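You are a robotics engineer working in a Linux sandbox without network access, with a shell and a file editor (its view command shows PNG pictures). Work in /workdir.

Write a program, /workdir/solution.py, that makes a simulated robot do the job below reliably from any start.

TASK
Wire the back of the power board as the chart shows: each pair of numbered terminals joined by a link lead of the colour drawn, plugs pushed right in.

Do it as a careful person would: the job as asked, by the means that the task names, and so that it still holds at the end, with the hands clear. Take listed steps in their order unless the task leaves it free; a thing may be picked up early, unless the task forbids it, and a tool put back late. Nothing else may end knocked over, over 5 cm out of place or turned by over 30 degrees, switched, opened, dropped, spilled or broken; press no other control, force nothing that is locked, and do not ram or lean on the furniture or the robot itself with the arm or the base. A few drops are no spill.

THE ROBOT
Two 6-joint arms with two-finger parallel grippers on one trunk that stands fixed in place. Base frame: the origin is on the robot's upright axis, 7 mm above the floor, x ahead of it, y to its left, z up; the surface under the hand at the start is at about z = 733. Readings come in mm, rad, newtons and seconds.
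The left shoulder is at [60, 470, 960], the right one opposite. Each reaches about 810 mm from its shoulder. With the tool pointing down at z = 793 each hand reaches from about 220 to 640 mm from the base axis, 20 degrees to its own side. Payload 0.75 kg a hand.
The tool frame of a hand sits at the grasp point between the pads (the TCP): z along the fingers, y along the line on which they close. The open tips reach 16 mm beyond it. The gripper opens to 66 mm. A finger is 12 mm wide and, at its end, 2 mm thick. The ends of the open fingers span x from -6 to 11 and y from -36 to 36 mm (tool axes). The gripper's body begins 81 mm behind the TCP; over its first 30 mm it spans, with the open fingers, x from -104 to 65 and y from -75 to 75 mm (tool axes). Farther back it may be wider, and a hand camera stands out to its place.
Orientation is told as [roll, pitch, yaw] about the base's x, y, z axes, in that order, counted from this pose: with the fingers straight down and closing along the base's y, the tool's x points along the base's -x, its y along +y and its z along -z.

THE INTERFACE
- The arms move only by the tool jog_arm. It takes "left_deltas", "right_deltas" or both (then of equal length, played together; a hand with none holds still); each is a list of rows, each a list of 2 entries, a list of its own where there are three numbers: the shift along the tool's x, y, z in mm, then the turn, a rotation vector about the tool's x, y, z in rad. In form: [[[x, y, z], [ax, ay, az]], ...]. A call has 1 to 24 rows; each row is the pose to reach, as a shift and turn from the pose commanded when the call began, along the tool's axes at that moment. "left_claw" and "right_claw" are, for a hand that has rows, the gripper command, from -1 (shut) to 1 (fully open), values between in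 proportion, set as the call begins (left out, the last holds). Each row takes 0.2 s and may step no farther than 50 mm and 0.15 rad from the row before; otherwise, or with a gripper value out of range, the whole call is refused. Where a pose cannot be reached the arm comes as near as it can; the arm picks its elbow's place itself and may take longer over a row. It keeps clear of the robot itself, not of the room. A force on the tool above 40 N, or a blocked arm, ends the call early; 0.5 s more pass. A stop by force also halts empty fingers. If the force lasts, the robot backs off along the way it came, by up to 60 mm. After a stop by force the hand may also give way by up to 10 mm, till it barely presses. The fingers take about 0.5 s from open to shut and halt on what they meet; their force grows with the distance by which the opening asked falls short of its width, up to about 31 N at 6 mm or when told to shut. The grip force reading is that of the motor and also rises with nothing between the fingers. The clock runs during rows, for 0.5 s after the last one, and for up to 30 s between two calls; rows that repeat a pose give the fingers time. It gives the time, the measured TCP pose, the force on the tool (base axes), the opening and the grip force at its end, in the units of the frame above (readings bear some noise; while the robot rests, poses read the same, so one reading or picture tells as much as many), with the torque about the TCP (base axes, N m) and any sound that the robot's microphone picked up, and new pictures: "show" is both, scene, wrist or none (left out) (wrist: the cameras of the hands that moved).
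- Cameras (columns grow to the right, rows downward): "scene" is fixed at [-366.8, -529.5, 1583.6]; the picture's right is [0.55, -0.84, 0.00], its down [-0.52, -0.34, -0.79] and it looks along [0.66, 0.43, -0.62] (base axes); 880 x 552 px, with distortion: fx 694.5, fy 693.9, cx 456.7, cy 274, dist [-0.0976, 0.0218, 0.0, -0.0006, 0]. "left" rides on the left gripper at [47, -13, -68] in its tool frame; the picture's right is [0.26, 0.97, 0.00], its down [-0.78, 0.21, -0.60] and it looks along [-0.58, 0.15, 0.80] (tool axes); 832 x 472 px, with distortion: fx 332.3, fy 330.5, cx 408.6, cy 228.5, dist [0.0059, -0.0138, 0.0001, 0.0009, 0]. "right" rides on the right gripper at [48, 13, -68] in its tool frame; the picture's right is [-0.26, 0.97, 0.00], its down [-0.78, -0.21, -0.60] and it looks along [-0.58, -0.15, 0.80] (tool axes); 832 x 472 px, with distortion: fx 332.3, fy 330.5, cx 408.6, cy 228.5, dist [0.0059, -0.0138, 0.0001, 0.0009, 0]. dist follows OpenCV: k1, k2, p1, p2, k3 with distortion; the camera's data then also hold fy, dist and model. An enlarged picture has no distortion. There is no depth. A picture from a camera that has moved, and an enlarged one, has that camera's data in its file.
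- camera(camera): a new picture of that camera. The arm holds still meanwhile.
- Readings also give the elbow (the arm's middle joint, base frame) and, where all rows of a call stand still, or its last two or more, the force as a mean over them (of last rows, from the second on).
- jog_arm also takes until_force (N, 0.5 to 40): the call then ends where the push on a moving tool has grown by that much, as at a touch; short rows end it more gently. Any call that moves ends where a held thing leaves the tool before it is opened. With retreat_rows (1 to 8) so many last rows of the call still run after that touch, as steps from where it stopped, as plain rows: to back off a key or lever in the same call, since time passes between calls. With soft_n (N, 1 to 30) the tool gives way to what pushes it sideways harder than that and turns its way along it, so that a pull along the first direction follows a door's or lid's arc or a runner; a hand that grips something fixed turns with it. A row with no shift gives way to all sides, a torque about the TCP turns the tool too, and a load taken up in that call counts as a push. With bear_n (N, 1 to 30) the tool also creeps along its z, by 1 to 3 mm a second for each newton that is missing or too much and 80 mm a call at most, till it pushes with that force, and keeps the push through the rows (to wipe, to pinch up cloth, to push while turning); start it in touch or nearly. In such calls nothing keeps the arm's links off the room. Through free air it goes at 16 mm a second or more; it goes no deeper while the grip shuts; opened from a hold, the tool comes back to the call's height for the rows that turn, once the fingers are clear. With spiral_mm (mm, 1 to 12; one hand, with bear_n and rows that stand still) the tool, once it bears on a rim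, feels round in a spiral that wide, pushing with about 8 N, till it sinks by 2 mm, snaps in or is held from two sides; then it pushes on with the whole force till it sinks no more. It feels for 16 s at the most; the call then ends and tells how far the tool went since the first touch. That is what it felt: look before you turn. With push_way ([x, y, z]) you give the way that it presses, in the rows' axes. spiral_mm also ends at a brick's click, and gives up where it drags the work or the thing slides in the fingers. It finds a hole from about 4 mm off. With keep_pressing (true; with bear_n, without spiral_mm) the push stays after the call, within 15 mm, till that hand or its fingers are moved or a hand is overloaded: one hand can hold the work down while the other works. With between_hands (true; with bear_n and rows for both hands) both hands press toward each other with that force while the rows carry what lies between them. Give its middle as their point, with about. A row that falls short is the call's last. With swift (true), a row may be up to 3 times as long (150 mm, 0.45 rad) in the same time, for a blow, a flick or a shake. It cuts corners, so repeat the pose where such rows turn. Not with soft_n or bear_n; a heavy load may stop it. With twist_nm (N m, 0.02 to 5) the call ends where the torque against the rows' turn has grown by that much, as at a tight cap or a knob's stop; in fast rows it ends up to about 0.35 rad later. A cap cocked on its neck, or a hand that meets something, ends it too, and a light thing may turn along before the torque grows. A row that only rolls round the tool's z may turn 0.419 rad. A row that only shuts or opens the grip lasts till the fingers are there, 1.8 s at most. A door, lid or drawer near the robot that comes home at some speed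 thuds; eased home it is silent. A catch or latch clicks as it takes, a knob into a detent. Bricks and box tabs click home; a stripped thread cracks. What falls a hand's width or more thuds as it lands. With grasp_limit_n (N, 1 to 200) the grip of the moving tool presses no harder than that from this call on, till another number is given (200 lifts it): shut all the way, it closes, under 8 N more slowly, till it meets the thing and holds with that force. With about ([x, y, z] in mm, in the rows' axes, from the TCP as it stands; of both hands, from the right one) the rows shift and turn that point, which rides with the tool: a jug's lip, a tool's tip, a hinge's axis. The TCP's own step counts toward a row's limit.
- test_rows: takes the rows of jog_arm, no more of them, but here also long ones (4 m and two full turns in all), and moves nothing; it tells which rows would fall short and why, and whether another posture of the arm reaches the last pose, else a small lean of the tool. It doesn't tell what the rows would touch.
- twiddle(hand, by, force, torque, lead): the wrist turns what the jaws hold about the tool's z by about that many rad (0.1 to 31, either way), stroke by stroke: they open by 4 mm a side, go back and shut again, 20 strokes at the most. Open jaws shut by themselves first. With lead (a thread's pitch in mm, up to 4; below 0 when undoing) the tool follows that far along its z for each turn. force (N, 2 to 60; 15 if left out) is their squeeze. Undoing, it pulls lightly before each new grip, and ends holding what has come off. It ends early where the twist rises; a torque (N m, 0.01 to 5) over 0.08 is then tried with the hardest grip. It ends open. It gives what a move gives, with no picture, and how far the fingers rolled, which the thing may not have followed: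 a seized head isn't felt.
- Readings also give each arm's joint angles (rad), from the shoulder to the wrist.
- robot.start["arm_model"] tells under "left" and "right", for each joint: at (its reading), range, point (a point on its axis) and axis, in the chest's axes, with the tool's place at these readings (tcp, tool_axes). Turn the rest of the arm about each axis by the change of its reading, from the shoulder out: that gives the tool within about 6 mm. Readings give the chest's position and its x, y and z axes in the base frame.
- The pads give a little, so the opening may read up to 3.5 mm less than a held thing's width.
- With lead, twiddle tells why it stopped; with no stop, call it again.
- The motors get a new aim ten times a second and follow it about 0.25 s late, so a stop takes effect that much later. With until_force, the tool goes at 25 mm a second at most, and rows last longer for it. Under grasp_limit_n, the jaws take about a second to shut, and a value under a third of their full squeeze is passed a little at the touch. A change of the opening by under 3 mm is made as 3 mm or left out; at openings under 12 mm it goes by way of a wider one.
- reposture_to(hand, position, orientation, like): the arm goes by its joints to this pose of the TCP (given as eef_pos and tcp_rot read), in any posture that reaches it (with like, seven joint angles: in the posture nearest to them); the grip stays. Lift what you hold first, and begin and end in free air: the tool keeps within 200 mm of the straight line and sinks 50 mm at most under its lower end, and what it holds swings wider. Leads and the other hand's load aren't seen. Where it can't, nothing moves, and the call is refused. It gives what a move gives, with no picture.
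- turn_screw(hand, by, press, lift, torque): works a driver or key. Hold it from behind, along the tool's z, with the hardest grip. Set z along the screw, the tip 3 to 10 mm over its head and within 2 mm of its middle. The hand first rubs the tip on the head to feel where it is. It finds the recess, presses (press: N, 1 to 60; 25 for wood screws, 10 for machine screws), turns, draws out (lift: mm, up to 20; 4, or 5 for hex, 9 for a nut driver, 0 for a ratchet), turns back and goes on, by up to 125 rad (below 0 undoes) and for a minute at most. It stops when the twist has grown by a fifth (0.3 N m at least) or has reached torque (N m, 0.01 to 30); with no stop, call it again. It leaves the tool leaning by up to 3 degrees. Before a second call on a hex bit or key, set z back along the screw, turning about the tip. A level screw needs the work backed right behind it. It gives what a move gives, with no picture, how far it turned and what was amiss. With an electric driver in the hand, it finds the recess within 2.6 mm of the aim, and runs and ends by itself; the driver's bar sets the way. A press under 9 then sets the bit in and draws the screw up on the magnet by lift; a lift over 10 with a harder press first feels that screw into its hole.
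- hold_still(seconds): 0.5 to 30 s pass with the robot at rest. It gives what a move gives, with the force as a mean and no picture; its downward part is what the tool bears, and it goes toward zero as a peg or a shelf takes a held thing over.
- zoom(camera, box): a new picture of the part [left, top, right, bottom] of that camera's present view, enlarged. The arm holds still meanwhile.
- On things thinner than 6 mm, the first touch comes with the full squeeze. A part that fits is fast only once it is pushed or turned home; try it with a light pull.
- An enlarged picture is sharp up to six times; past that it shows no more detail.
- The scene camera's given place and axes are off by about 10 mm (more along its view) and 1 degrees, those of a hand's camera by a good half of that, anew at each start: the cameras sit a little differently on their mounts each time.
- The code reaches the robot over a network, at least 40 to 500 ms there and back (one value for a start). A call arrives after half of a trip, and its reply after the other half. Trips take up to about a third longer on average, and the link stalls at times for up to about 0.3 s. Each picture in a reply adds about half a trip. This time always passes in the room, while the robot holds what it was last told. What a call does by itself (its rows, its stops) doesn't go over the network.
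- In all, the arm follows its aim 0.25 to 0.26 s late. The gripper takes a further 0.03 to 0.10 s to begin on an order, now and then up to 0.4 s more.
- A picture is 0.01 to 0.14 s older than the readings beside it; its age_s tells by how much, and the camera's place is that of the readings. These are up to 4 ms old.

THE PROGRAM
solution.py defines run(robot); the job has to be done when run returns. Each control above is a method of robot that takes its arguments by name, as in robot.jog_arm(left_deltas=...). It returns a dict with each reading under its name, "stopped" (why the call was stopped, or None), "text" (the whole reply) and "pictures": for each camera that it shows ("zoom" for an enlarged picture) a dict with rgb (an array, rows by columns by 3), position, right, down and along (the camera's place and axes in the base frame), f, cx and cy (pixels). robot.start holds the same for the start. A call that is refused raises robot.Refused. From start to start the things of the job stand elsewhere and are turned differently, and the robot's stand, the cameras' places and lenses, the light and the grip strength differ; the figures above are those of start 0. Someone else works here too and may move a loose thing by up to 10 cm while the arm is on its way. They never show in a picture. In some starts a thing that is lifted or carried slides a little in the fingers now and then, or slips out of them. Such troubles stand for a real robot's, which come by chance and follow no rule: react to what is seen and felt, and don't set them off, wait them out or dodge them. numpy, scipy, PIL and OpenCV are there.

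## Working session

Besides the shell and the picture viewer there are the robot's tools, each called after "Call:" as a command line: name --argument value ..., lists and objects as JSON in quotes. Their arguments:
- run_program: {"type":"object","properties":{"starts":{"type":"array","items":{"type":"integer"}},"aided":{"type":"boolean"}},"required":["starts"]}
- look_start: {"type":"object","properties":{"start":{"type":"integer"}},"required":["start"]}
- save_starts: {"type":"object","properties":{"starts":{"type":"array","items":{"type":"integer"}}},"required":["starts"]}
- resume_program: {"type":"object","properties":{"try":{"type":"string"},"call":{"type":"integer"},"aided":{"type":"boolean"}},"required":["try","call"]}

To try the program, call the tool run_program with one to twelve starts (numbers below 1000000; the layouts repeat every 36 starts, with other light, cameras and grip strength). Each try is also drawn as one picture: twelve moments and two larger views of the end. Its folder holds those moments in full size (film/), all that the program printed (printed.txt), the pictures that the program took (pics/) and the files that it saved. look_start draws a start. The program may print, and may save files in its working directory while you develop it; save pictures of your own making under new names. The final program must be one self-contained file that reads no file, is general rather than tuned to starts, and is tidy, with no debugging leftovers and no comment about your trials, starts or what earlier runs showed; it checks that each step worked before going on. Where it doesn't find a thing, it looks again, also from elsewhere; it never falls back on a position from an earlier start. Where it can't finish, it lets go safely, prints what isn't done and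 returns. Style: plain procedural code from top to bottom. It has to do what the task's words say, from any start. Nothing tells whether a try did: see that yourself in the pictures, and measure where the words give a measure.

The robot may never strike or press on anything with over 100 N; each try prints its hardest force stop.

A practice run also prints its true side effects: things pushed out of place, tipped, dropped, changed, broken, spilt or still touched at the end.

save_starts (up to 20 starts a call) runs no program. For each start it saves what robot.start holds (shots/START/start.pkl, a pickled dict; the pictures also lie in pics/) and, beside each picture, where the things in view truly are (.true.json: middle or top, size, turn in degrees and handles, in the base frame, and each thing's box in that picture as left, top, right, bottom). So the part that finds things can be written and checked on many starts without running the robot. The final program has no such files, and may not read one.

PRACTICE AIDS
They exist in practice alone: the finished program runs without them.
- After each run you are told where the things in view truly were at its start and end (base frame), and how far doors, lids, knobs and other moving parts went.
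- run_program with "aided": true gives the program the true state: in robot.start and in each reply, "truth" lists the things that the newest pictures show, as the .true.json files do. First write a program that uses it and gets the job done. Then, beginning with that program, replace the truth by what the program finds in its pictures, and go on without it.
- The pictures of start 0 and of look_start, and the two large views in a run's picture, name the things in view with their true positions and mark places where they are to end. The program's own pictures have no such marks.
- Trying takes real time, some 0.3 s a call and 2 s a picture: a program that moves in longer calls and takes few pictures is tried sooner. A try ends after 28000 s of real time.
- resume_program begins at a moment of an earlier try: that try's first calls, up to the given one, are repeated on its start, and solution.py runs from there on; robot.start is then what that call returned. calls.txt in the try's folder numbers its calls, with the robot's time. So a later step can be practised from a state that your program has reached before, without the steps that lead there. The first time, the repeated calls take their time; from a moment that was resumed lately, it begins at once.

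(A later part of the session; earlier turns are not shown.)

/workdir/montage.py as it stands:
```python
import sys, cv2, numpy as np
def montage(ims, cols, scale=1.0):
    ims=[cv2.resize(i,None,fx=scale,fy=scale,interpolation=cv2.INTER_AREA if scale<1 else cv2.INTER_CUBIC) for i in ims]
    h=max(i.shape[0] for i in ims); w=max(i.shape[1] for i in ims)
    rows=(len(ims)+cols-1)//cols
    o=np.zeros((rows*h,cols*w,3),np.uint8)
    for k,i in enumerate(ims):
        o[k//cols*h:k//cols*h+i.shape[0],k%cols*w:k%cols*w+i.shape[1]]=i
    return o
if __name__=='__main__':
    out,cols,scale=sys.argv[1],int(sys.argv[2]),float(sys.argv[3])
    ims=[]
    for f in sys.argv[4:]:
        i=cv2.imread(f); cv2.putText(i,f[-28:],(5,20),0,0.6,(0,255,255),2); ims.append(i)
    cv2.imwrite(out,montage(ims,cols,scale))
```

```bash
cd /workdir && ls && ls src dev tmp runs && cat src/a_head.py src/b_kin.py src/c_motion.py
```

```text
build.py
dev
ld.py
lg.py
montage.py
mp.py
pics
runs
shots
solution.py
src
st.py
st2.py
start0
t1.py
t10.py
t11.py
t12.py
t13.py
t2.py
t3.py
t4.py
t5.py
t6.py
t7.py
t8.py
t9.py
tmp
dev:
dbg.py
e1.py
e10.py
e11.py
e12.py
e13.py
e2.py
e3.py
e4.py
e5.py
e6.py
e7.py
e8.py
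e9.py
kin.py
lib0.py
mv0.py
vis0.py

runs:
003_start0
004_start1
005_start1
006_start1
006_start12
006_start29
007_start1
008_start1
009_start1
010_start1
011_start1
012_start1
013_start1
014_start1
015_start1
016_start1
017_start1
017_start7
018_start1
019_start1
020_start1
021_start1

src:
a_head.py
b_kin.py
c_motion.py
d_board.py

tmp:
ba.pkl
boards.pkl
ck_held.pkl
full.pkl
lay.png
m.png
m1.png
m2.png
"""Wire the power board with seven link leads.

The board's sockets serve as a calibration target for both arms and hand cameras.  Each plug is
picked up from above, swivelled in the fingers until it points out of them, and pushed into its
socket.  Lengths are in mm and angles in rad.
"""
from types import SimpleNamespace

import cv2
import numpy as np
from scipy.optimize import least_squares
from scipy.spatial.transform import Rotation

HANDS = ("left", "right")
SIDE = {"left": 1, "right": -1}
OTHER = {"left": "right", "right": "left"}
UP = np.array([0.0, 0.0, 1.0])

# Terminals 1 to 14 on the board: x away from the robot, y to its left, at nominal size.
SOCKETS = np.array([(28, 131), (0, 131), (-28, 131), (16, 78), (-16, 78), (-28, 22), (0, 22), (28, 22),
                    (16, -34), (-16, -34), (22, -92), (-22, -92), (22, -130), (-22, -130)], float)

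UPPER_ARM, FOREARM, HAND = np.array([60.0, 0.0, 300.0]), 300.0, 199.7
TOOL_AXES = np.array([[0.0, 0.0, 1.0], [0.0, 1.0, 0.0], [-1.0, 0.0, 0.0]])
JOINT_LOW = np.array([-3.0, -1.7, 0.55, -2.9, 0.25, -2.9])
JOINT_HIGH = np.array([3.0, 1.17, 3.0, 2.9, 2.1, 2.9])
FINGERTIP = np.array([3.4, 0.0, 16.0])  # between the ends of the fingers, in the tool's frame
STIFFNESS = np.array([68.0, 260.0, 250.0, 70.0, 150.0, 30.0])  # N m per rad
DEAD_BAND = np.array([2.5, 11.2, 7.3, 3.0, 3.4, 2.8]) / 1000

W = SimpleNamespace()  # what is known of the robot and the work in this run


class Trouble(Exception):
    """A step did not work out."""


# ---------------------------------------------------------------- geometry

def unit(v):
    return v / np.linalg.norm(v)


def rot_x(a):
    c, s = np.cos(a), np.sin(a)
    return np.array([[1, 0, 0], [0, c, -s], [0, s, c]])


def rot_y(a):
    c, s = np.cos(a), np.sin(a)
    return np.array([[c, 0, s], [0, 1, 0], [-s, 0, c]])


def rot_z(a):
    c, s = np.cos(a), np.sin(a)
    return np.array([[c, -s, 0], [s, c, 0], [0, 0, 1]])


def from_rotvec(v):
    return cv2.Rodrigues(np.asarray(v, float))[0]


def to_rotvec(R):
    return Rotation.from_matrix(R).as_rotvec()


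def heading(yaw):
    return np.array([np.cos(yaw), np.sin(yaw), 0.0])


def attitude(yaw, tilt=0.0, roll=0.0):
    """Tool axes with the fingers tilted from straight down toward the heading; the camera trails."""
    return rot_z(yaw) @ rot_y(-tilt) @ rot_x(roll) @ np.diag([-1.0, 1.0, -1.0])


def shoulder(hand):
    return np.array([60.0, 470.0 * SIDE[hand], 960.0]) + W.stand[hand]


def links(hand, q):
    """Joint axes, a point on each, and the tool's place and axes."""
    s, base = SIDE[hand], shoulder(hand)
    waist = rot_z(-s * q[0])
    elbow = base + waist @ rot_y(q[1]) @ UPPER_ARM
    forearm = waist @ rot_y(q[1] + q[2] - np.pi / 2)
    wrist = elbow + FOREARM * forearm[:, 0]
    bent = forearm @ rot_x(-s * q[3]) @ rot_y(q[4])
    axes = np.array([-s * UP, waist[:, 1], waist[:, 1], -s * forearm[:, 0], bent[:, 1], -s * bent[:, 0]])
    points = np.array([base, base, elbow, wrist, wrist, wrist])
    return axes, points, wrist + HAND * bent[:, 0], bent @ rot_x(-s * q[5]) @ TOOL_AXES


def forward(hand, q):
    return links(hand, q)[2:]


def inverse(hand, p, R):
    """Joint angles for a tool pose, elbow up and wrist unflipped; None beyond reach."""
    s, upper = SIDE[hand], np.linalg.norm(UPPER_ARM)
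    w = p - HAND * R[:, 2] - shoulder(hand)
    d = np.linalg.norm(w)
    if not 100 < d < upper + FOREARM - 0.5:
        return None
    azimuth, crank = np.arctan2(w[1], w[0]), np.arctan2(UPPER_ARM[0], UPPER_ARM[2])
    lift = (np.arctan2(np.hypot(w[0], w[1]), w[2]) - crank
            - np.arccos((upper ** 2 + d ** 2 - FOREARM ** 2) / (2 * upper * d)))
    bend = np.pi + crank - np.arccos((upper ** 2 + FOREARM ** 2 - d ** 2) / (2 * upper * FOREARM))
    M = (rot_z(azimuth) @ rot_y(lift + bend - np.pi / 2)).T @ R @ TOOL_AXES.T
    return np.array([-s * azimuth, lift, bend, -s * np.arctan2(M[1, 0], -M[2, 0]),
                     np.arccos(np.clip(M[0, 0], -1, 1)), -s * np.arctan2(M[0, 1], M[0, 2])])


def joint_margin(hand, q):
    """How far the true joint angles q keep from the limits and from the stretched or straight-wrist postures."""
    if q is None:
        return -1.0
    q = q - W.offset[hand]
    return min((q - JOINT_LOW).min(), (JOINT_HIGH - q).min())


def jacobian(hand, q, point):
    axes, points = links(hand, q)[:2]
    return np.cross(axes, point - points).T


# ---------------------------------------------------------------- motion

def read_pose(hand):
    rpy = W.reading[hand + "_tcp_rot"]
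    return np.array(W.reading[hand + "_eef_pos"], float), Rotation.from_euler("xyz", rpy).as_matrix() @ attitude(0)


def read_joints(hand):
    """Motor angles; the tool pose is told more finely than the angles themselves."""
    told = np.delete(np.array(W.reading[hand + "_joint angles"], float), 2)
    p, R = read_pose(hand)
    solved = inverse(hand, p + W.stand[hand], R)
    return solved if solved is not None and np.abs(solved - told).max() < 0.02 else told


def joints(hand):
    return read_joints(hand) + W.offset[hand]


def pose(hand):
    return forward(hand, joints(hand))


def opening(hand):
    return W.reading[hand + "_gripper_width"]


def jog(hand, rows, width=None, **options):
    options[hand + "_deltas"] = [[[float(v) for v in shift], [float(v) for v in turn]] for shift, turn in rows]
    if width is not None:
        options[hand + "_claw"] = float(np.clip(width / 33.0 - 1, -1, 1))
    W.reading = W.robot.jog_arm(**options)
    return W.reading["stopped"]


def slack(hand, q):
    """Each joint's sag and dead band; the shoulder's grow with the reach."""
    reach = np.linalg.norm((forward(hand, q)[0] - shoulder(hand))[:2])
    load = np.array([0, reach - 350, 0, 0, 0, 0]) / 1000
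    return -0.04 * load, DEAD_BAND + 0.016 * load


def follow(hand, path, push=None, **options):
    """Run through true joint angles, leading each joint by its dead band.  Returns why it stopped, if it did.

    The joints are springs: with `push` (N) they are strained to press so at the end.  Without it the tool is
    taken to be free, and what it misses its goal by corrects the estimate of where the motors aim.
    """
    last, aims = joints(hand), [W.aim[hand] + W.offset[hand]]
    sag, band = slack(hand, last)
    play = np.clip((aims[0] - last - sag - W.strain[hand]) / band, -1, 1)
    strain = np.zeros(6)
    if push is not None:
        p, R = forward(hand, path[-1])
        strain = jacobian(hand, path[-1], p + R @ FINGERTIP).T @ push / 1000 / STIFFNESS
    far = np.abs(path[-1] - last).max() > 0.2
    for row, q in enumerate(path, 1):
        strained = W.strain[hand] + (strain - W.strain[hand]) * row / len(path)
        urge = q - last + 0.5 * strain / len(path)
        play = np.where(np.abs(urge) > 0.0008 / len(path), np.sign(urge), 0.7 * play)
        sag, band = slack(hand, q)
        aims += joint_path(hand, aims[-1], q + sag + band * play + strained, 48, 0.145)
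        last = q
    poses = [forward(hand, aim - W.offset[hand]) for aim in aims]
    for first in range(0, len(aims) - 1, 24):
        p, R = poses[first]
        stopped = jog(hand, [(R.T @ (a - p), to_rotvec(R.T @ A)) for a, A in poses[first + 1:first + 25]], **options)
        if stopped:
            forget_aim(hand)
            return stopped
    gain = 0 if push is not None else 0.8 if far else 0.4
    W.aim[hand], W.strain[hand] = aims[-1] - W.offset[hand] + gain * (joints(hand) - last), strain
    return None


def forget_aim(hand):
    W.aim[hand], W.strain[hand] = read_joints(hand) + slack(hand, joints(hand))[0], np.zeros(6)


def joint_path(hand, start, goal, step=30.0, turn=0.11):
    count = 1
    while True:
        path = np.linspace(start, goal, count + 1)
        poses = [forward(hand, q) for q in path]
        need = max(max(np.linalg.norm(a - b) / step, np.arccos(np.clip((np.sum(A * B) - 1) / 2, -1, 1)) / turn)
                   for (a, A), (b, B) in zip(poses, poses[1:]))
        if need <= 1:
            return list(path[1:])
        count = max(count + 1, int(np.ceil(count * need)))


def straight_path(hand, start, goal, step=30.0, turn=0.11):
    """Joint angles along a straight line between two tool poses; None where the arm cannot follow it."""
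    (p, R), (p1, R1) = start, goal
    spin = to_rotvec(R1 @ R.T)
    count = int(max(np.linalg.norm(p1 - p) / step, np.linalg.norm(spin) / turn)) + 1
    path = [inverse(hand, p + (p1 - p) * t, from_rotvec(spin * t) @ R) for t in np.linspace(0, 1, count + 1)]
    if min(joint_margin(hand, q) for q in path[1:]) < -0.06:
        return None
    if path[0] is None or np.abs(np.diff(path, axis=0)).max() > 0.6:
        return None
    return path[1:]


def swing(hand, q, **options):
    return follow(hand, joint_path(hand, joints(hand), q), **options)


def move(hand, p, R, step=30.0, turn=0.11, **options):
    path = straight_path(hand, pose(hand), (p, R), step, turn)
    if path is None:
        raise Trouble("the %s arm cannot make a move" % hand)
    return follow(hand, path, **options)


def shift(hand, by, **options):
    p, R = pose(hand)
    return move(hand, p + by, R, **options)


def settle(hand, p, R, tolerance=1.0, tries=4):
    """Correct the resting pose until the fingertips are where they should be."""
    for _ in range(tries):
        here, axes = pose(hand)
        if np.linalg.norm(here - p + 20 * (axes - R)[:, 2]) < tolerance:
            break
        move(hand, p, R)


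def grip(hand, width, force=200):
    jog(hand, [(np.zeros(3), np.zeros(3))] * 3, width, grasp_limit_n=force)
```

```bash
cd /workdir && cat src/d_board.py && cat build.py ld.py mp.py dev/dbg.py
```

```text
# ---------------------------------------------------------------- pictures

def as_view(picture):
    """An undistorted picture with its camera matrix and the camera's place as it is told."""
    K = np.array([[picture["f"], 0, picture["cx"]], [0, picture["f"], picture["cy"]], [0, 0, 1.0]])
    rgb = picture["rgb"]
    if picture.get("dist") is not None:
        lens = K.copy()
        lens[1, 1] = picture["fy"]
        rgb = cv2.undistort(rgb, lens, np.array(picture["dist"]), None, K)
    return SimpleNamespace(rgb=rgb, K=K, C=np.array(picture["position"], float),
                           R=np.stack([picture["right"], picture["down"], picture["along"]], 1))


def camera_pose(hand, p, R, mount=None):
    mount = W.mount[hand] if mount is None else mount
    place, axes = W.camera[hand]
    return p + R @ (place + mount[:3]), R @ from_rotvec(mount[3:]) @ axes


def look(hand, box=None):
    """A picture from a hand's camera, with the camera's calibrated place."""
    box = (0, 0) + W.frame if box is None else box
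    view = as_view(W.robot.zoom(camera=hand, box=[int(round(b)) for b in box])["pictures"]["zoom"])
    view.hand, view.motors = hand, read_joints(hand)
    view.C, view.R = camera_pose(hand, *pose(hand))
    return view


def project(view, points):
    p = (points - view.C) @ (view.R @ view.K.T)
    return p[..., :2] / np.maximum(p[..., 2:], 1e-3)


def rays(view, pixels):
    return np.concatenate([pixels, np.ones_like(pixels[..., :1])], -1) @ (view.R @ np.linalg.inv(view.K)).T


def on_level(view, pixels, z):
    d = rays(view, pixels)
    return view.C + d * (z - view.C[2]) / d[..., 2:]


def top_view(view, corner, shape, pitch, image=None):
    """The picture laid on the level of `corner`; columns run along x and rows along y."""
    H = view.K @ view.R.T @ np.stack([[pitch, 0, 0], [0, pitch, 0], corner - view.C], 1)
    top = cv2.warpPerspective(view.rgb if image is None else image, H, shape[::-1],
                              flags=cv2.INTER_LINEAR | cv2.WARP_INVERSE_MAP)
    rows, columns = np.ogrid[:shape[0], :shape[1]]
    top[H[2, 0] * columns + H[2, 1] * rows + H[2, 2] <= 0] = 0
    return top


# ---------------------------------------------------------------- the board

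def find_rings(view, corner, shape, pitch):
    """Middles of the brass rings on white, on the level of `corner`, the clearest first."""
    light = np.log(top_view(view, corner, shape, pitch).astype(np.float32) + 12)
    yellow = np.minimum(light[..., 0], light[..., 1] + 0.15) - light[..., 2]
    half = int(8.5 / pitch)
    x, y = np.meshgrid(*[np.arange(-half, half + 1) * pitch] * 2)
    radius, angle = np.hypot(x, y), np.arctan2(y, x)
    ring, around = (radius > 2.3) & (radius < 4.6), (radius > 5.8) & (radius < 7.8)
    quarters = []
    for k in range(4):
        sector = np.cos(angle - k * np.pi / 2) > 0.6
        a, b = ring & sector, around & sector
        quarters.append(cv2.filter2D(yellow, -1, (a / a.sum() - b / b.sum()).astype(np.float32)))
    score, weakest = np.mean(quarters, 0), np.min(quarters, 0)
    white = cv2.filter2D(light.min(2), -1, (around / around.sum()).astype(np.float32)) > np.log(70)
    peak = (score == cv2.dilate(score, np.ones((half, half), np.uint8))) & (weakest > 0.05) & (weakest > 0.4 * score)
    v, u = np.nonzero((peak & white)[1:-1, 1:-1])
    order = np.argsort(-score[v + 1, u + 1])[:30]
    v, u = v[order] + 1, u[order] + 1
    middle = score[v, u]
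    du = (score[v, u - 1] - score[v, u + 1]) / (2 * (score[v, u - 1] + score[v, u + 1] - 2 * middle) - 1e-9)
    dv = (score[v - 1, u] - score[v + 1, u]) / (2 * (score[v - 1, u] + score[v + 1, u] - 2 * middle) - 1e-9)
    return corner + pitch * np.stack([u + du, v + dv, 0 * du], 1)


def find_sockets(view):
    """Which sockets a picture shows, and at which pixels, with no knowledge of the board's place."""
    rings = find_rings(view, np.array([250.0, -350.0, W.top]), (1170, 670), 0.6)
    seen, model = rings[:, 0] + 1j * rings[:, 1], SOCKETS[:, 0] + 1j * SOCKETS[:, 1]
    i, j = np.nonzero(np.abs(np.abs(model[:, None] - model) - 85) < 45)
    best, expected = 4.0, None
    for a in range(len(seen)):
        for b in range(a):
            turn = (seen[a] - seen[b]) / (model[i] - model[j])
            likely = (np.abs(np.abs(turn) - 1) < 0.25) & (np.abs(np.angle(turn)) < 0.5)
            if likely.any():
                guess = seen[a] + turn[likely, None] * (model - model[i[likely], None])
                score = np.exp(-(np.abs(guess[:, :, None] - seen).min(2) / 4) ** 2).sum(1)
                if score.max() > best:
                    best, expected = score.max(), guess[score.argmax()]
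    if expected is None:
        return None
    for tolerance in (6, 6, 3, 1.5):
        gaps = np.abs(expected[:, None] - seen)
        ids = np.nonzero(gaps.min(1) < tolerance)[0]
        matched = rings[gaps.argmin(1)[ids]]
        H = cv2.findHomography(SOCKETS[ids], matched[:, :2], 0)[0] if len(ids) >= 7 else None
        if H is None:
            return None
        expected = cv2.perspectiveTransform(SOCKETS[None], H)[0] @ [1, 1j]
    return ids, project(view, matched)


def from_board(points, board=None):
    """Base coordinates of points told in the board's nominal frame, whose z is zero on top of the blocks."""
    x, y, z, yaw, scale = W.board if board is None else board
    points = np.asarray(points, float)
    if points.shape[-1] == 2:
        points = np.concatenate([points, np.zeros_like(points[..., :1])], -1)
    return scale * points @ rot_z(yaw).T + [x, y, z]


def to_board(points):
    return (points - W.board[:3]) @ rot_z(W.board[3]) / W.board[4]


def locate_board():
    """A first rough place for the board, from the start's pictures or from a look along the table."""
    views = [as_view(picture) for picture in W.robot.start["pictures"].values()]
    posts = [(hand, np.array([x, SIDE[hand] * y, 1020.0]), tilt)
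             for x, y, tilt in ((330, 90, -0.1), (260, 40, -0.1), (380, 150, 0.1)) for hand in HANDS]
    while True:
        middles = []
        for view in views:
            found = find_sockets(view)
            if found is not None:
                middles.append((on_level(view, found[1], W.top)[:, :2] - SOCKETS[found[0]]).mean(0))
        if middles:
            W.board = np.r_[np.median(middles, 0), W.top, 0.0, 1.0]
            return
        if not posts:
            raise Trouble("the board was not found")
        hand, p, tilt = posts.pop(0)
        park(OTHER[hand])
        swing(hand, inverse(hand, p, attitude(0, tilt)))
        views = [look(hand)]


def park(hand):
    p, R = pose(hand)
    if np.linalg.norm(p - parking(hand)) > 30:
        swing(hand, inverse(hand, parking(hand), attitude(0)))


def parking(hand):
    return np.array([330.0, 480.0 * SIDE[hand], 1010.0])


def calibration_postures(hand, count, rng):
    """Well spread postures that show the board above the fingers, in a short order."""
    middle, found = W.board[:3], []
    for _ in range(40000):
        p = rng.uniform([230, middle[1] - 120, 860], [middle[0] + 10, middle[1] + 120, 1040]) + [0, 80 * SIDE[hand], 0]
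        R = attitude(*rng.uniform([-1.3, -0.5, -0.4], [1.3, 0.6, 0.4]))
        C, axes = camera_pose(hand, p, R)
        x, y, depth = axes.T @ (middle - C)
        if not (170 < depth < 330 and abs(x) < 0.35 * depth and -0.5 * depth < y < -0.25 * depth):
            continue
        q = inverse(hand, p, R)
        if joint_margin(hand, q) > 0.12 and abs(q[3]) < 1.8 and (p + R @ [-104, 0, -111])[0] < middle[0] + 80:
            found.append(q)
        if len(found) == 120:
            break
    found = np.array(found)
    chosen = [found[0]]
    while len(chosen) < count:
        gaps = np.linalg.norm((found[:, None] - chosen) * [2, 2, 2, 1, 1.5, 0.6], axis=2).min(1)
        chosen.append(found[gaps.argmax()])
    ordered = [joints(hand)]
    while chosen:
        ordered.append(chosen.pop(int(np.argmin([np.abs(q - ordered[-1]).max() for q in chosen]))))
    return ordered[1:]


def finger_hull(width, side, length=60.0):
    """Corners, in the tool's frame, of the wedge that ends a finger."""
    return np.array([(x, side * (width / 2 + y), FINGERTIP[2] - back) for back in (0, length)
                     for x in (-1.7 - 0.45 * back, 8.5 + 0.215 * back) for y in (0.075 * back, 1.7 + 0.44 * back)])


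def fill_hull(image, pixels, value):
    cv2.fillConvexPoly(image, cv2.convexHull(np.round(np.clip(pixels, -9000, 9000) * 16).astype(np.int32)),
                       value, cv2.LINE_AA, 4)


def find_fingertips(hand, views):
    """Directions from a hand's camera to its open fingertips, which stay dark in all its pictures."""
    dark = -np.log(np.max([view.rgb.max(2) for view in views], 0).clip(70, 170).astype(np.float32))
    own = SimpleNamespace(K=views[0].K)
    own.C, own.R = camera_pose(hand, np.zeros(3), np.eye(3))
    directions = []
    for side in (1, -1):
        tip = project(own, FINGERTIP + [0, 33 * side, 0])
        stencil = np.zeros((61, 61), np.uint8)
        fill_hull(stencil, project(own, finger_hull(66, side)) - tip + 30, 255)
        patch = cv2.getRectSubPix(dark, (161, 161), tuple(map(float, tip)))
        score = cv2.resize(cv2.matchTemplate(patch, stencil.astype(np.float32), cv2.TM_CCOEFF_NORMED),
                           None, fx=4, fy=4, interpolation=cv2.INTER_CUBIC)
        _, best, _, place = cv2.minMaxLoc(score)
        if best < 0.85:
            return None
        directions.append((tip + (np.array(place) - 1.5) / 4 - 50 - own.K[:2, 2]) / own.K[0, 0])
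    return np.array(directions)


def fit_calibration():
    """The board's place and size, the arms' errors and the cameras' mounts that explain all sightings."""
    spread = np.tile(np.r_[[0.012] * 3, [0.05] * 3, [6.0] * 3, [0.02] * 3, [2.0] * 3], 2)
    tips = FINGERTIP + np.array([[0, 33, 0], [0, -33, 0]])

    def misses(x):
        places, parts, errors = from_board(SOCKETS, x[:5]), [], dict(zip(HANDS, x[5:].reshape(2, 15)))
        for hand, directions in W.fingertips.items():
            if directions is not None:
                C, R = camera_pose(hand, np.zeros(3), np.eye(3), errors[hand][6:12])
                local = (tips - C) @ R
                parts.append((local[:, :2] - directions * local[:, 2:]).ravel() / 0.15)
        for hand, motors, ids, directions in W.sightings:
            own = errors[hand]
            C, R = camera_pose(hand, *forward(hand, motors + own[:6]), own[6:12])
            local = (places[ids] - C + W.stand[hand] - own[12:]) @ R
            miss = local[:, :2] - directions * local[:, 2:]
            common = miss.mean(0)
            parts.append(np.r_[common / 0.5, (miss - common).ravel() / 0.4])
        return np.concatenate(parts + [x[5:] / spread, [(x[4] - 0.97) / 0.05]])

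    x = np.concatenate([W.board] + [np.r_[W.offset[hand], W.mount[hand], W.stand[hand]] for hand in HANDS])
    x = least_squares(misses, x, x_scale="jac", max_nfev=6).x
    x = least_squares(misses, x, x_scale="jac", loss="cauchy", f_scale=2.0, max_nfev=12).x
    misfit = np.median(np.abs(misses(x)))
    W.board, W.top = x[:5], x[2]
    for hand, own in zip(HANDS, x[5:].reshape(2, 15)):
        W.offset[hand], W.mount[hand], W.stand[hand] = own[:6], own[6:12], own[12:]
    return misfit


def calibrate():
    locate_board()
    rng = np.random.default_rng(0)
    for hand in HANDS:
        park(OTHER[hand])
        views = []
        for count in (9, 5, 5):
            for q in calibration_postures(hand, count, rng):
                swing(hand, q, width=66)
                view = look(hand)
                views.append(view)
                found = find_sockets(view)
                if found is not None:
                    W.sightings.append((hand, view.motors, found[0], (found[1] - view.K[:2, 2]) / view.K[0, 0]))
            sightings = sum(s[0] == hand for s in W.sightings)
            for _ in range(2 * (sightings >= 3)):
                W.fingertips[hand] = find_fingertips(hand, views)
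                misfit = fit_calibration()
            if sightings >= 8 and misfit < 1 and W.fingertips[hand] is not None:
                break
        else:
            raise Trouble("the %s arm could not be calibrated" % hand)


def begin(robot):
    W.robot, W.reading, W.top, W.sightings = robot, robot.start, 783.0, []
    W.offset, W.mount, W.stand = ({hand: np.zeros(n) for hand in HANDS} for n in (6, 6, 3))
    W.fingertips, W.aim, W.strain = {}, {}, {}
    W.frame = robot.start["pictures"]["left"]["rgb"].shape[1::-1]
    W.camera, W.lens = {}, {}
    for hand in HANDS:
        view, (p, R) = as_view(robot.start["pictures"][hand]), read_pose(hand)
        W.camera[hand] = (R.T @ (view.C - p), Rotation.from_matrix(R.T @ view.R).as_matrix())
        W.lens[hand] = view.K
        forget_aim(hand)


import sys,glob,pickle,zlib,base64
# build.py [driver [checkpoint]]
src=''.join(open(f).read() for f in sorted(glob.glob('src/*.py')))
if len(sys.argv)>1:
    src+=open('dev/dbg.py').read()
    if len(sys.argv)>2:
        f=glob.glob(sys.argv[2])[0]; b=open(f,'rb').read(); print(f,'call',pickle.loads(b)[0])
        src+='STATE=%r\n'%base64.b64encode(zlib.compress(b))
    src+=open('dev/'+sys.argv[1]+'.py').read()
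open('solution.py','w').write(src.rstrip()+'\n')
compile(src,'solution.py','exec')
import glob,os,json,pickle,sys
exec(''.join(open(f).read() for f in sorted(glob.glob('src/*.py'))))
exec(open('dev/dbg.py').read())
from montage import montage
def loadpic(f):
    pic={k:(np.array(v) if isinstance(v,list) else v) for k,v in json.load(open(f[:-4]+'.json')).items()}
    pic['rgb']=cv2.imread(f)[...,::-1].copy(); return pic
def runpics(d):
    return [f for f in sorted(glob.glob(d+'/pics/*.png'),key=lambda f:int(os.path.basename(f).split('_')[0])) if not os.path.basename(f).startswith('000')]
def loadck(f):
    n,st=pickle.load(open(glob.glob(f)[0],'rb')); vars(W).update(st)
def pview(f,hand):
    """view with calibrated pose, from the saved picture"""
    v=as_view(loadpic(f)); place,axes=W.camera[hand]; R=v.R@axes.T; p=v.C-R@place
    v.motors=inverse(hand,p+W.stand[hand],R); v.hand=hand; v.tool=forward(hand,v.motors+W.offset[hand]); v.C,v.R=camera_pose(hand,*v.tool); return v
def poly(im,v,P,col=(0,255,0),closed=True):
    u=project(v,np.array(P,float)); cv2.polylines(im,[np.round(u*16).astype(np.int32)],closed,col,1,cv2.LINE_AA,4)
def dot(im,v,P,col=(0,0,255)):
    for u in np.atleast_2d(project(v,np.array(P,float))): cv2.circle(im,tuple(np.round(u*16).astype(int)),32,col,-1,cv2.LINE_AA,4)
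def drawboard(im,v):
    for s,y in((1,143),(-1,-130)):
        for z in(-30,-40): poly(im,v,from_board([[-73,y,z],[-63,y,z],[-63,y+24*s,z],[-39,y+24*s,z],[-39,y+34*s,z],[-73,y+34*s,z]]))
    poly(im,v,from_board([[-62,-153,-23],[62,-153,-23],[62,167,-23],[-62,167,-23]]),(255,0,0)); dot(im,v,from_board(SOCKETS))
import sys,glob,cv2,os
from montage import montage
# usage: mp.py run cols scale [idx list]
d=sorted(glob.glob(f'runs/{sys.argv[1]}*'))[0]
fs=[f for f in sorted(glob.glob(d+'/pics/*.png'),key=lambda f:int(os.path.basename(f).split('_')[0])) if not os.path.basename(f).startswith('000')]
if len(sys.argv)>4:
    sel=[]
    for a in sys.argv[4:]:
        lo,hi=(a.split('-')+[a])[:2]; sel+=[f for f in fs if int(lo)<=int(os.path.basename(f).split('_')[0])<=int(hi)]
    fs=sel
ims=[]
for f in fs:
    i=cv2.imread(f); i=cv2.resize(i,(832,int(i.shape[0]*832/i.shape[1])))[:520]; cv2.putText(i,os.path.basename(f)[:-4],(5,30),0,1,(0,255,255),2); ims.append(i)
cv2.imwrite('tmp/m.png',montage(ims,int(sys.argv[2]),float(sys.argv[3])))
print(d,len(fs))
# ---------------------------------------------------------------- development only
import pickle, base64, zlib, time, traceback
np.set_printoptions(suppress=True, linewidth=170, precision=2)
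LOG=[]; DBG=SimpleNamespace(n=0,truth=[],scene=None)
class Spy:
    def __init__(s,r): s.r=r; s.start=r.start; s.Refused=r.Refused; DBG.truth=r.start.get('truth') or []
    def __getattr__(s,name):
        def f(**kw):
            out=getattr(s.r,name)(**kw); DBG.n+=1
            if out.get('truth'): DBG.truth=out['truth']
            LOG.append((DBG.n,name,kw,{k:v for k,v in out.items() if k!='pictures'}))
            return out
        return f
def checkpoint(name):
    st={k:v for k,v in vars(W).items() if k not in('robot',)}
    st['reading']={k:v for k,v in W.reading.items() if k not in('pictures','truth')}
    pickle.dump((DBG.n,st),open(f'ck_{name}.pkl','wb')); print(f'[ck {name} call {DBG.n}]')
def restore(robot):
    DBG.n,st=pickle.loads(zlib.decompress(base64.b64decode(STATE))); vars(W).update(st); W.robot=Spy(robot)
    if 'left_eef_pos' in robot.start: W.reading=robot.start
    if not hasattr(W,'aim'): W.aim={}; W.strain={}; forget_aim('left'); forget_aim('right')
def dump(): pickle.dump(LOG,open('log.pkl','wb'))
def tplugs(colour=''): return [t for t in DBG.truth if colour+' link plug' in t['name']]
def near(hand):
    p,R=pose(hand); t=min(tplugs(),key=lambda t:np.linalg.norm(t['centre']-p))
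    return f"plug{t['centre']} y{t.get('yaw')} t{t.get('tilt')} intool{np.round(R.T@(np.array(t['centre'])-p),1)}"
def stt(h):
    r=W.reading; return f"p{np.round(pose(h)[0],1)} F{r[h+'_wrist_force']} w{r[h+'_gripper_width']} s{np.round(W.strain[h]*1000).astype(int)}"
def szoom(P,half=60):
    if DBG.scene is None: DBG.scene=as_view(W.robot.camera(camera='scene')['pictures']['scene'])
    u=project(DBG.scene,np.array(P,float))
    W.robot.zoom(camera='scene',box=[int(v) for v in (max(0,u[0]-half*1.6),max(0,u[1]-half),min(880,u[0]+half*1.6),min(552,u[1]+half))])
def aimbox(hand,P,half):
    C,R=camera_pose(hand,*pose(hand)); u=project(SimpleNamespace(C=C,R=R,K=W.lens[hand]),np.array(P,float))
    w=half*832/472; x=np.clip(u[0],w,832-w); y=np.clip(u[1],half,472-half)
    return look(hand,(x-w,y-half,x+w,y+half))
rad=np.radians
def watch(hand,P,az,el,dist,go=True):
    """put a camera so that it sees P from about azimuth az, elevation el"""
    best=None; rng=np.random.default_rng(0)
    for k in range(6000):
        s=rng.uniform()**2; a,e,d=az+s*rng.uniform(-1,1),el+s*rng.uniform(-.1,.4),dist+s*rng.uniform(0,200)
        cost=abs(a-az)+abs(e-el)+(d-dist)/400
        if best is not None and cost>best[0]: continue
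        R=attitude(a+rng.uniform(-.6,.6),rng.uniform(-.3,1.3),rng.uniform(-.3,.3)); C=P-d*(heading(a)*np.cos(e)-UP*np.sin(e))
        c0,A=camera_pose(hand,np.zeros(3),R); p=C-c0; x,y,z=A.T@(P-C)
        if z<=0 or abs(x/z)>.6 or not -.55<y/z<-.15 or p[2]<W.top+45: continue
        body=p+np.array([[65,0,-81],[65,0,-200],[0,0,-270]])@R.T
        if (body[:,2]<np.where(body[:,0]<220,870,810)).any(): continue
        q=inverse(hand,p,R)
        if joint_margin(hand,q)>0.05: best=(cost,q,(a,e,d))
    if best is None: print('no watch pose'); return
    print('watch',np.array(best[2]))
    if go: swing(hand,best[1],width=66)
def lean_of(hand):
    """in-hand angle of the nearest plug from truth"""
    p,R=pose(hand); t=min(tplugs(),key=lambda t:np.linalg.norm(t['centre']-p)); a,b=rad(t.get('yaw',0)-90),rad(t['tilt'])
    c=[R.T@(s*heading(a)*np.sin(b)-UP*np.cos(b)) for s in(1,-1)]; c+=[-x for x in c]; d=min([x for x in c if x[0]+x[2]>0],key=lambda d:abs(d[1]))
    return 'inhand %.0f/%.0f'%(np.degrees(np.arctan2(d[0],d[2])),np.degrees(d[1]))
```

```bash
cd /workdir && cat dev/e6.py dev/e8.py dev/e11.py dev/e13.py; cat montage.py; ls shots/1 shots/1/pics; python3 -c "
import json
t=json.load(open('shots/1/pics/000_scene.true.json'))
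print(json.dumps(t)[:3000])"
```

```text
def run(robot):
    t0=time.process_time(); begin(Spy(robot)); calibrate()
    print(W.board,len(W.sightings),time.process_time()-t0)
    for h in HANDS: print(np.degrees(W.offset[h]),W.mount[h][:3],np.degrees(W.mount[h][3:]))
    park('right'); checkpoint('cal'); dump()
def run(robot):
    restore(robot); h='left'
    F=rot_z(W.board[3]-np.pi/2)@rot_x(rad(18)); tip=from_board([-68,141.5,-36]); G=np.array([3.4,0,11.2]); L=24
    def PP(tilt,lean,gap=0,dz=0):
        R=F@attitude(0,rad(tilt)); g=tip+F@[L*np.sin(rad(lean))+gap,0,L*np.cos(rad(lean))+dz]
        return g-R@G,R
    watch('right',tip+UP*15,0.7,0.3,300)
    swing(h,inverse(h,*PP(35,55,6,70))); move(h,*PP(35,55,6,25)); settle(h,*PP(35,55,6,25)); move(h,*PP(35,55,5,1),step=8); settle(h,*PP(35,55,5,0),tries=1); print(stt(h),near(h),lean_of(h))
    aimbox('right',tip+UP*15,40); look(h)
    checkpoint('atwall')
    grip(h,0,7)
    for tilt,lean,gap in [(35,55,0),(35,40,-1),(35,25,-1),(32,10,-1),(28,0,-1),(28,0,-1)]:
        n=PP(tilt,lean,gap); move(h,*n,step=3,turn=.05)
        aimbox('right',tip+UP*15,40); print(tilt,lean,stt(h),F.T@(pose(h)[0]-n[0]),lean_of(h))
    grip(h,0); move(h,*PP(28,0,4),strain=np.zeros(6),step=2); print(stt(h),lean_of(h)); move(h,*PP(28,0,4,50)); look(h); print(stt(h),near(h),lean_of(h))
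    checkpoint('piv'); dump()
def run(robot):
    restore(robot); h='left'; S=from_board(SOCKETS[1]); R=attitude(rad(-50),rad(24)); T=np.array([8.94+.6,1.63,32.46+.7])
    def tip(): p,A=pose(h); return p+A@T-S
    move(h,S+UP*60-R@T,R); move(h,S+UP*30-R@T,R); move(h,S+UP*14-R@T,R); print(tip(),near(h))
    for off in ([0,0,0],[0,-.5,0],[0,0,0],[0,0,0]):
        P=S+off-R@T
        move(h,P+UP*4,R,step=5); print('hover',off,tip())
        for z,f in ((-2.5,2),):
            move(h,P+UP*z,R,push=-UP*f,step=2); print('  ',z,f,tip(),stt(h))
        if tip()[2]<-2: break
    aimbox(h,S,50)
    for z,f in ((-6,2),(-10,2),(-14,2),(-14,6),(-14,10),(-14,14),(-14,18)):
        t=tip(); move(h,S+[0,0,max(z,t[2]-3)]-R@T,R,push=-UP*f,step=2); print('  ',z,f,tip(),stt(h),W.reading.get('sound'),near(h))
    aimbox('right',S+UP*15,40); aimbox(h,S,50); checkpoint('pushed')
    move(h,*pose(h),push=0*UP); print(tip(),stt(h)); grip(h,20); print(tip(),stt(h)); shift(h,-R[:,2]*60); aimbox(h,S+UP*15,80); aimbox('right',S+UP*25,50); print(near(h))
    checkpoint('in'); dump()
def run(robot):
    restore(robot); h='left'; S=from_board(SOCKETS[1]); p,R=pose(h)
    def fz(): p,A=pose(h); return p+A@FINGERTIP-S
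    move(h,*pose(h),push=0*UP); grip(h,16); print(fz()); f0=fz(); p=pose(h)[0]
    up=34-f0[2]; move(h,p+UP*up,R,step=8); move(h,p+UP*up,R,step=8); grip(h,0); print(fz(),stt(h))
    for f,d in ((24,0),(30,0),(30,1),(30,-1),(30,1j),(30,-1j),(36,0),(41,0),(46,0),(52,0)):
        z=fz()[2]; r=move(h,p+UP*(z-2-f0[2]),R,push=np.array([3*d.real,3*d.imag,-f]),step=2); print(f,r,fz(),stt(h),near(h))
        if f in(24,36,46): aimbox('right',S+UP*5,20)
        if r: break
    aimbox('right',S+UP*5,20)
    dump()
import sys, cv2, numpy as np
def montage(ims, cols, scale=1.0):
    ims=[cv2.resize(i,None,fx=scale,fy=scale,interpolation=cv2.INTER_AREA if scale<1 else cv2.INTER_CUBIC) for i in ims]
    h=max(i.shape[0] for i in ims); w=max(i.shape[1] for i in ims)
    rows=(len(ims)+cols-1)//cols
    o=np.zeros((rows*h,cols*w,3),np.uint8)
    for k,i in enumerate(ims):
        o[k//cols*h:k//cols*h+i.shape[0],k%cols*w:k%cols*w+i.shape[1]]=i
    return o
if __name__=='__main__':
    out,cols,scale=sys.argv[1],int(sys.argv[2]),float(sys.argv[3])
    ims=[]
    for f in sys.argv[4:]:
        i=cv2.imread(f); cv2.putText(i,f[-28:],(5,20),0,0.6,(0,255,255),2); ims.append(i)
    cv2.imwrite(out,montage(ims,cols,scale))
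shots/1:
pics
start.pkl

shots/1/pics:
000_left.json
000_left.png
000_left.true.json
000_right.json
000_right.png
000_right.true.json
000_scene.json
000_scene.png
000_scene.true.json
{"time_s": 0.0, "things": [{"name": "yellow link lead", "centre": [718.0, 501.0, 732.0], "corners": [[660.0, 507.0, 735.0], [755.0, 474.0, 732.0], [763.0, 497.0, 732.0], [672.0, 537.0, 735.0]], "top_z": 735.0, "box": [251, 339, 294, 377]}, {"name": "yellow link plug", "centre": [652.0, 546.0, 735.0], "size": [10.0, 10.0, 49.0], "yaw": 67.0, "tilt": 90, "foot_top_z": [730.0, 740.0], "box": [268, 375, 280, 397]}, {"name": "yellow link plug", "centre": [639.0, 516.0, 735.0], "size": [10.0, 10.0, 49.0], "yaw": 67.0, "tilt": 90, "foot_top_z": [730.0, 740.0], "box": [291, 369, 305, 390]}, {"name": "green link lead", "centre": [478.0, 468.0, 744.0], "corners": [[385.0, 470.0, 747.0], [389.0, 437.0, 747.0], [553.0, 467.0, 744.0], [551.0, 494.0, 744.0]], "top_z": 747.0, "box": [356, 379, 488, 435]}, {"name": "green link plug", "centre": [363.0, 466.0, 747.0], "size": [10.0, 10.0, 49.0], "yaw": 99.0, "tilt": 90, "foot_top_z": [742.0, 752.0], "box": [473, 431, 514, 448]}, {"name": "green link plug", "centre": [367.0, 435.0, 747.0], "size": [10.0, 10.0, 49.0], "yaw": 95.0, "tilt": 90, "foot_top_z": [742.0, 752.0], "box": [488, 415, 527, 433]}, {"name": "red link lead", "centre": [461.0, 403.0, 744.0], "corners": [[412.0, 427.0, 747.0], [418.0, 363.0, 747.0], [500.0, 396.0, 744.0], [495.0, 422.0, 744.0]], "top_z": 747.0, "box": [429, 370, 507, 407]}, {"name": "red link plug", "centre": [390.0, 425.0, 747.0], "size": [10.0, 10.0, 49.0], "yaw": 95.0, "tilt": 90, "foot_top_z": [742.0, 752.0], "box": [478, 404, 516, 420]}, {"name": "red link plug", "centre": [396.0, 355.0, 747.0], "size": [10.0, 10.0, 49.0],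 "yaw": 110.0, "tilt": 90, "foot_top_z": [742.0, 752.0], "box": [507, 378, 545, 389]}, {"name": "black link lead", "centre": [490.0, 338.0, 744.0], "corners": [[402.0, 333.0, 747.0], [420.0, 253.0, 747.0], [564.0, 369.0, 744.0], [546.0, 388.0, 744.0]], "top_z": 747.0, "box": [414, 343, 553, 375]}, {"name": "black link plug", "centre": [379.0, 329.0, 747.0], "size": [10.0, 10.0, 49.0], "yaw": 100.0, "tilt": 90, "foot_top_z": [742.0, 752.0], "box": [530, 371, 568, 385]}, {"name": "black link plug", "centre": [400.0, 241.0, 747.0], "size": [10.0, 10.0, 49.0], "yaw": 121.0, "tilt": 90, "foot_top_z": [742.0, 752.0], "box": [553, 340, 590, 349]}, {"name": "yellow link lead", "centre": [594.0, -442.0, 732.0], "corners": [[528.0, -419.0, 735.0], [554.0, -486.0, 735.0], [634.0, -449.0, 732.0], [630.0, -418.0, 732.0]], "top_z": 735.0, "box": [635, 188, 681, 202]}, {"name": "yellow link plug", "centre": [505.0, -420.0, 735.0], "size": [10.0, 10.0, 49.0], "yaw": 94.0, "tilt": 90, "foot_top_z": [730.0, 740.0], "box": [679, 200, 702, 206]}, {"name": "yellow link plug", "centre": [531.0, -487.0, 735.0], "size": [10.0, 10.0, 49.0], "yaw": 93.0, "tilt": 90, "foot_top_z": [730.0, 740.0], "box": [681, 189, 703, 196]}, {"name": "black link lead", "centre": [562.0, -141.0, 744.0], "corners": [[461.0, -158.0, 747.0], [636.0, -172.0, 744.0], [639.0, -150.0, 744.0], [499.0, -94.0, 74
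```

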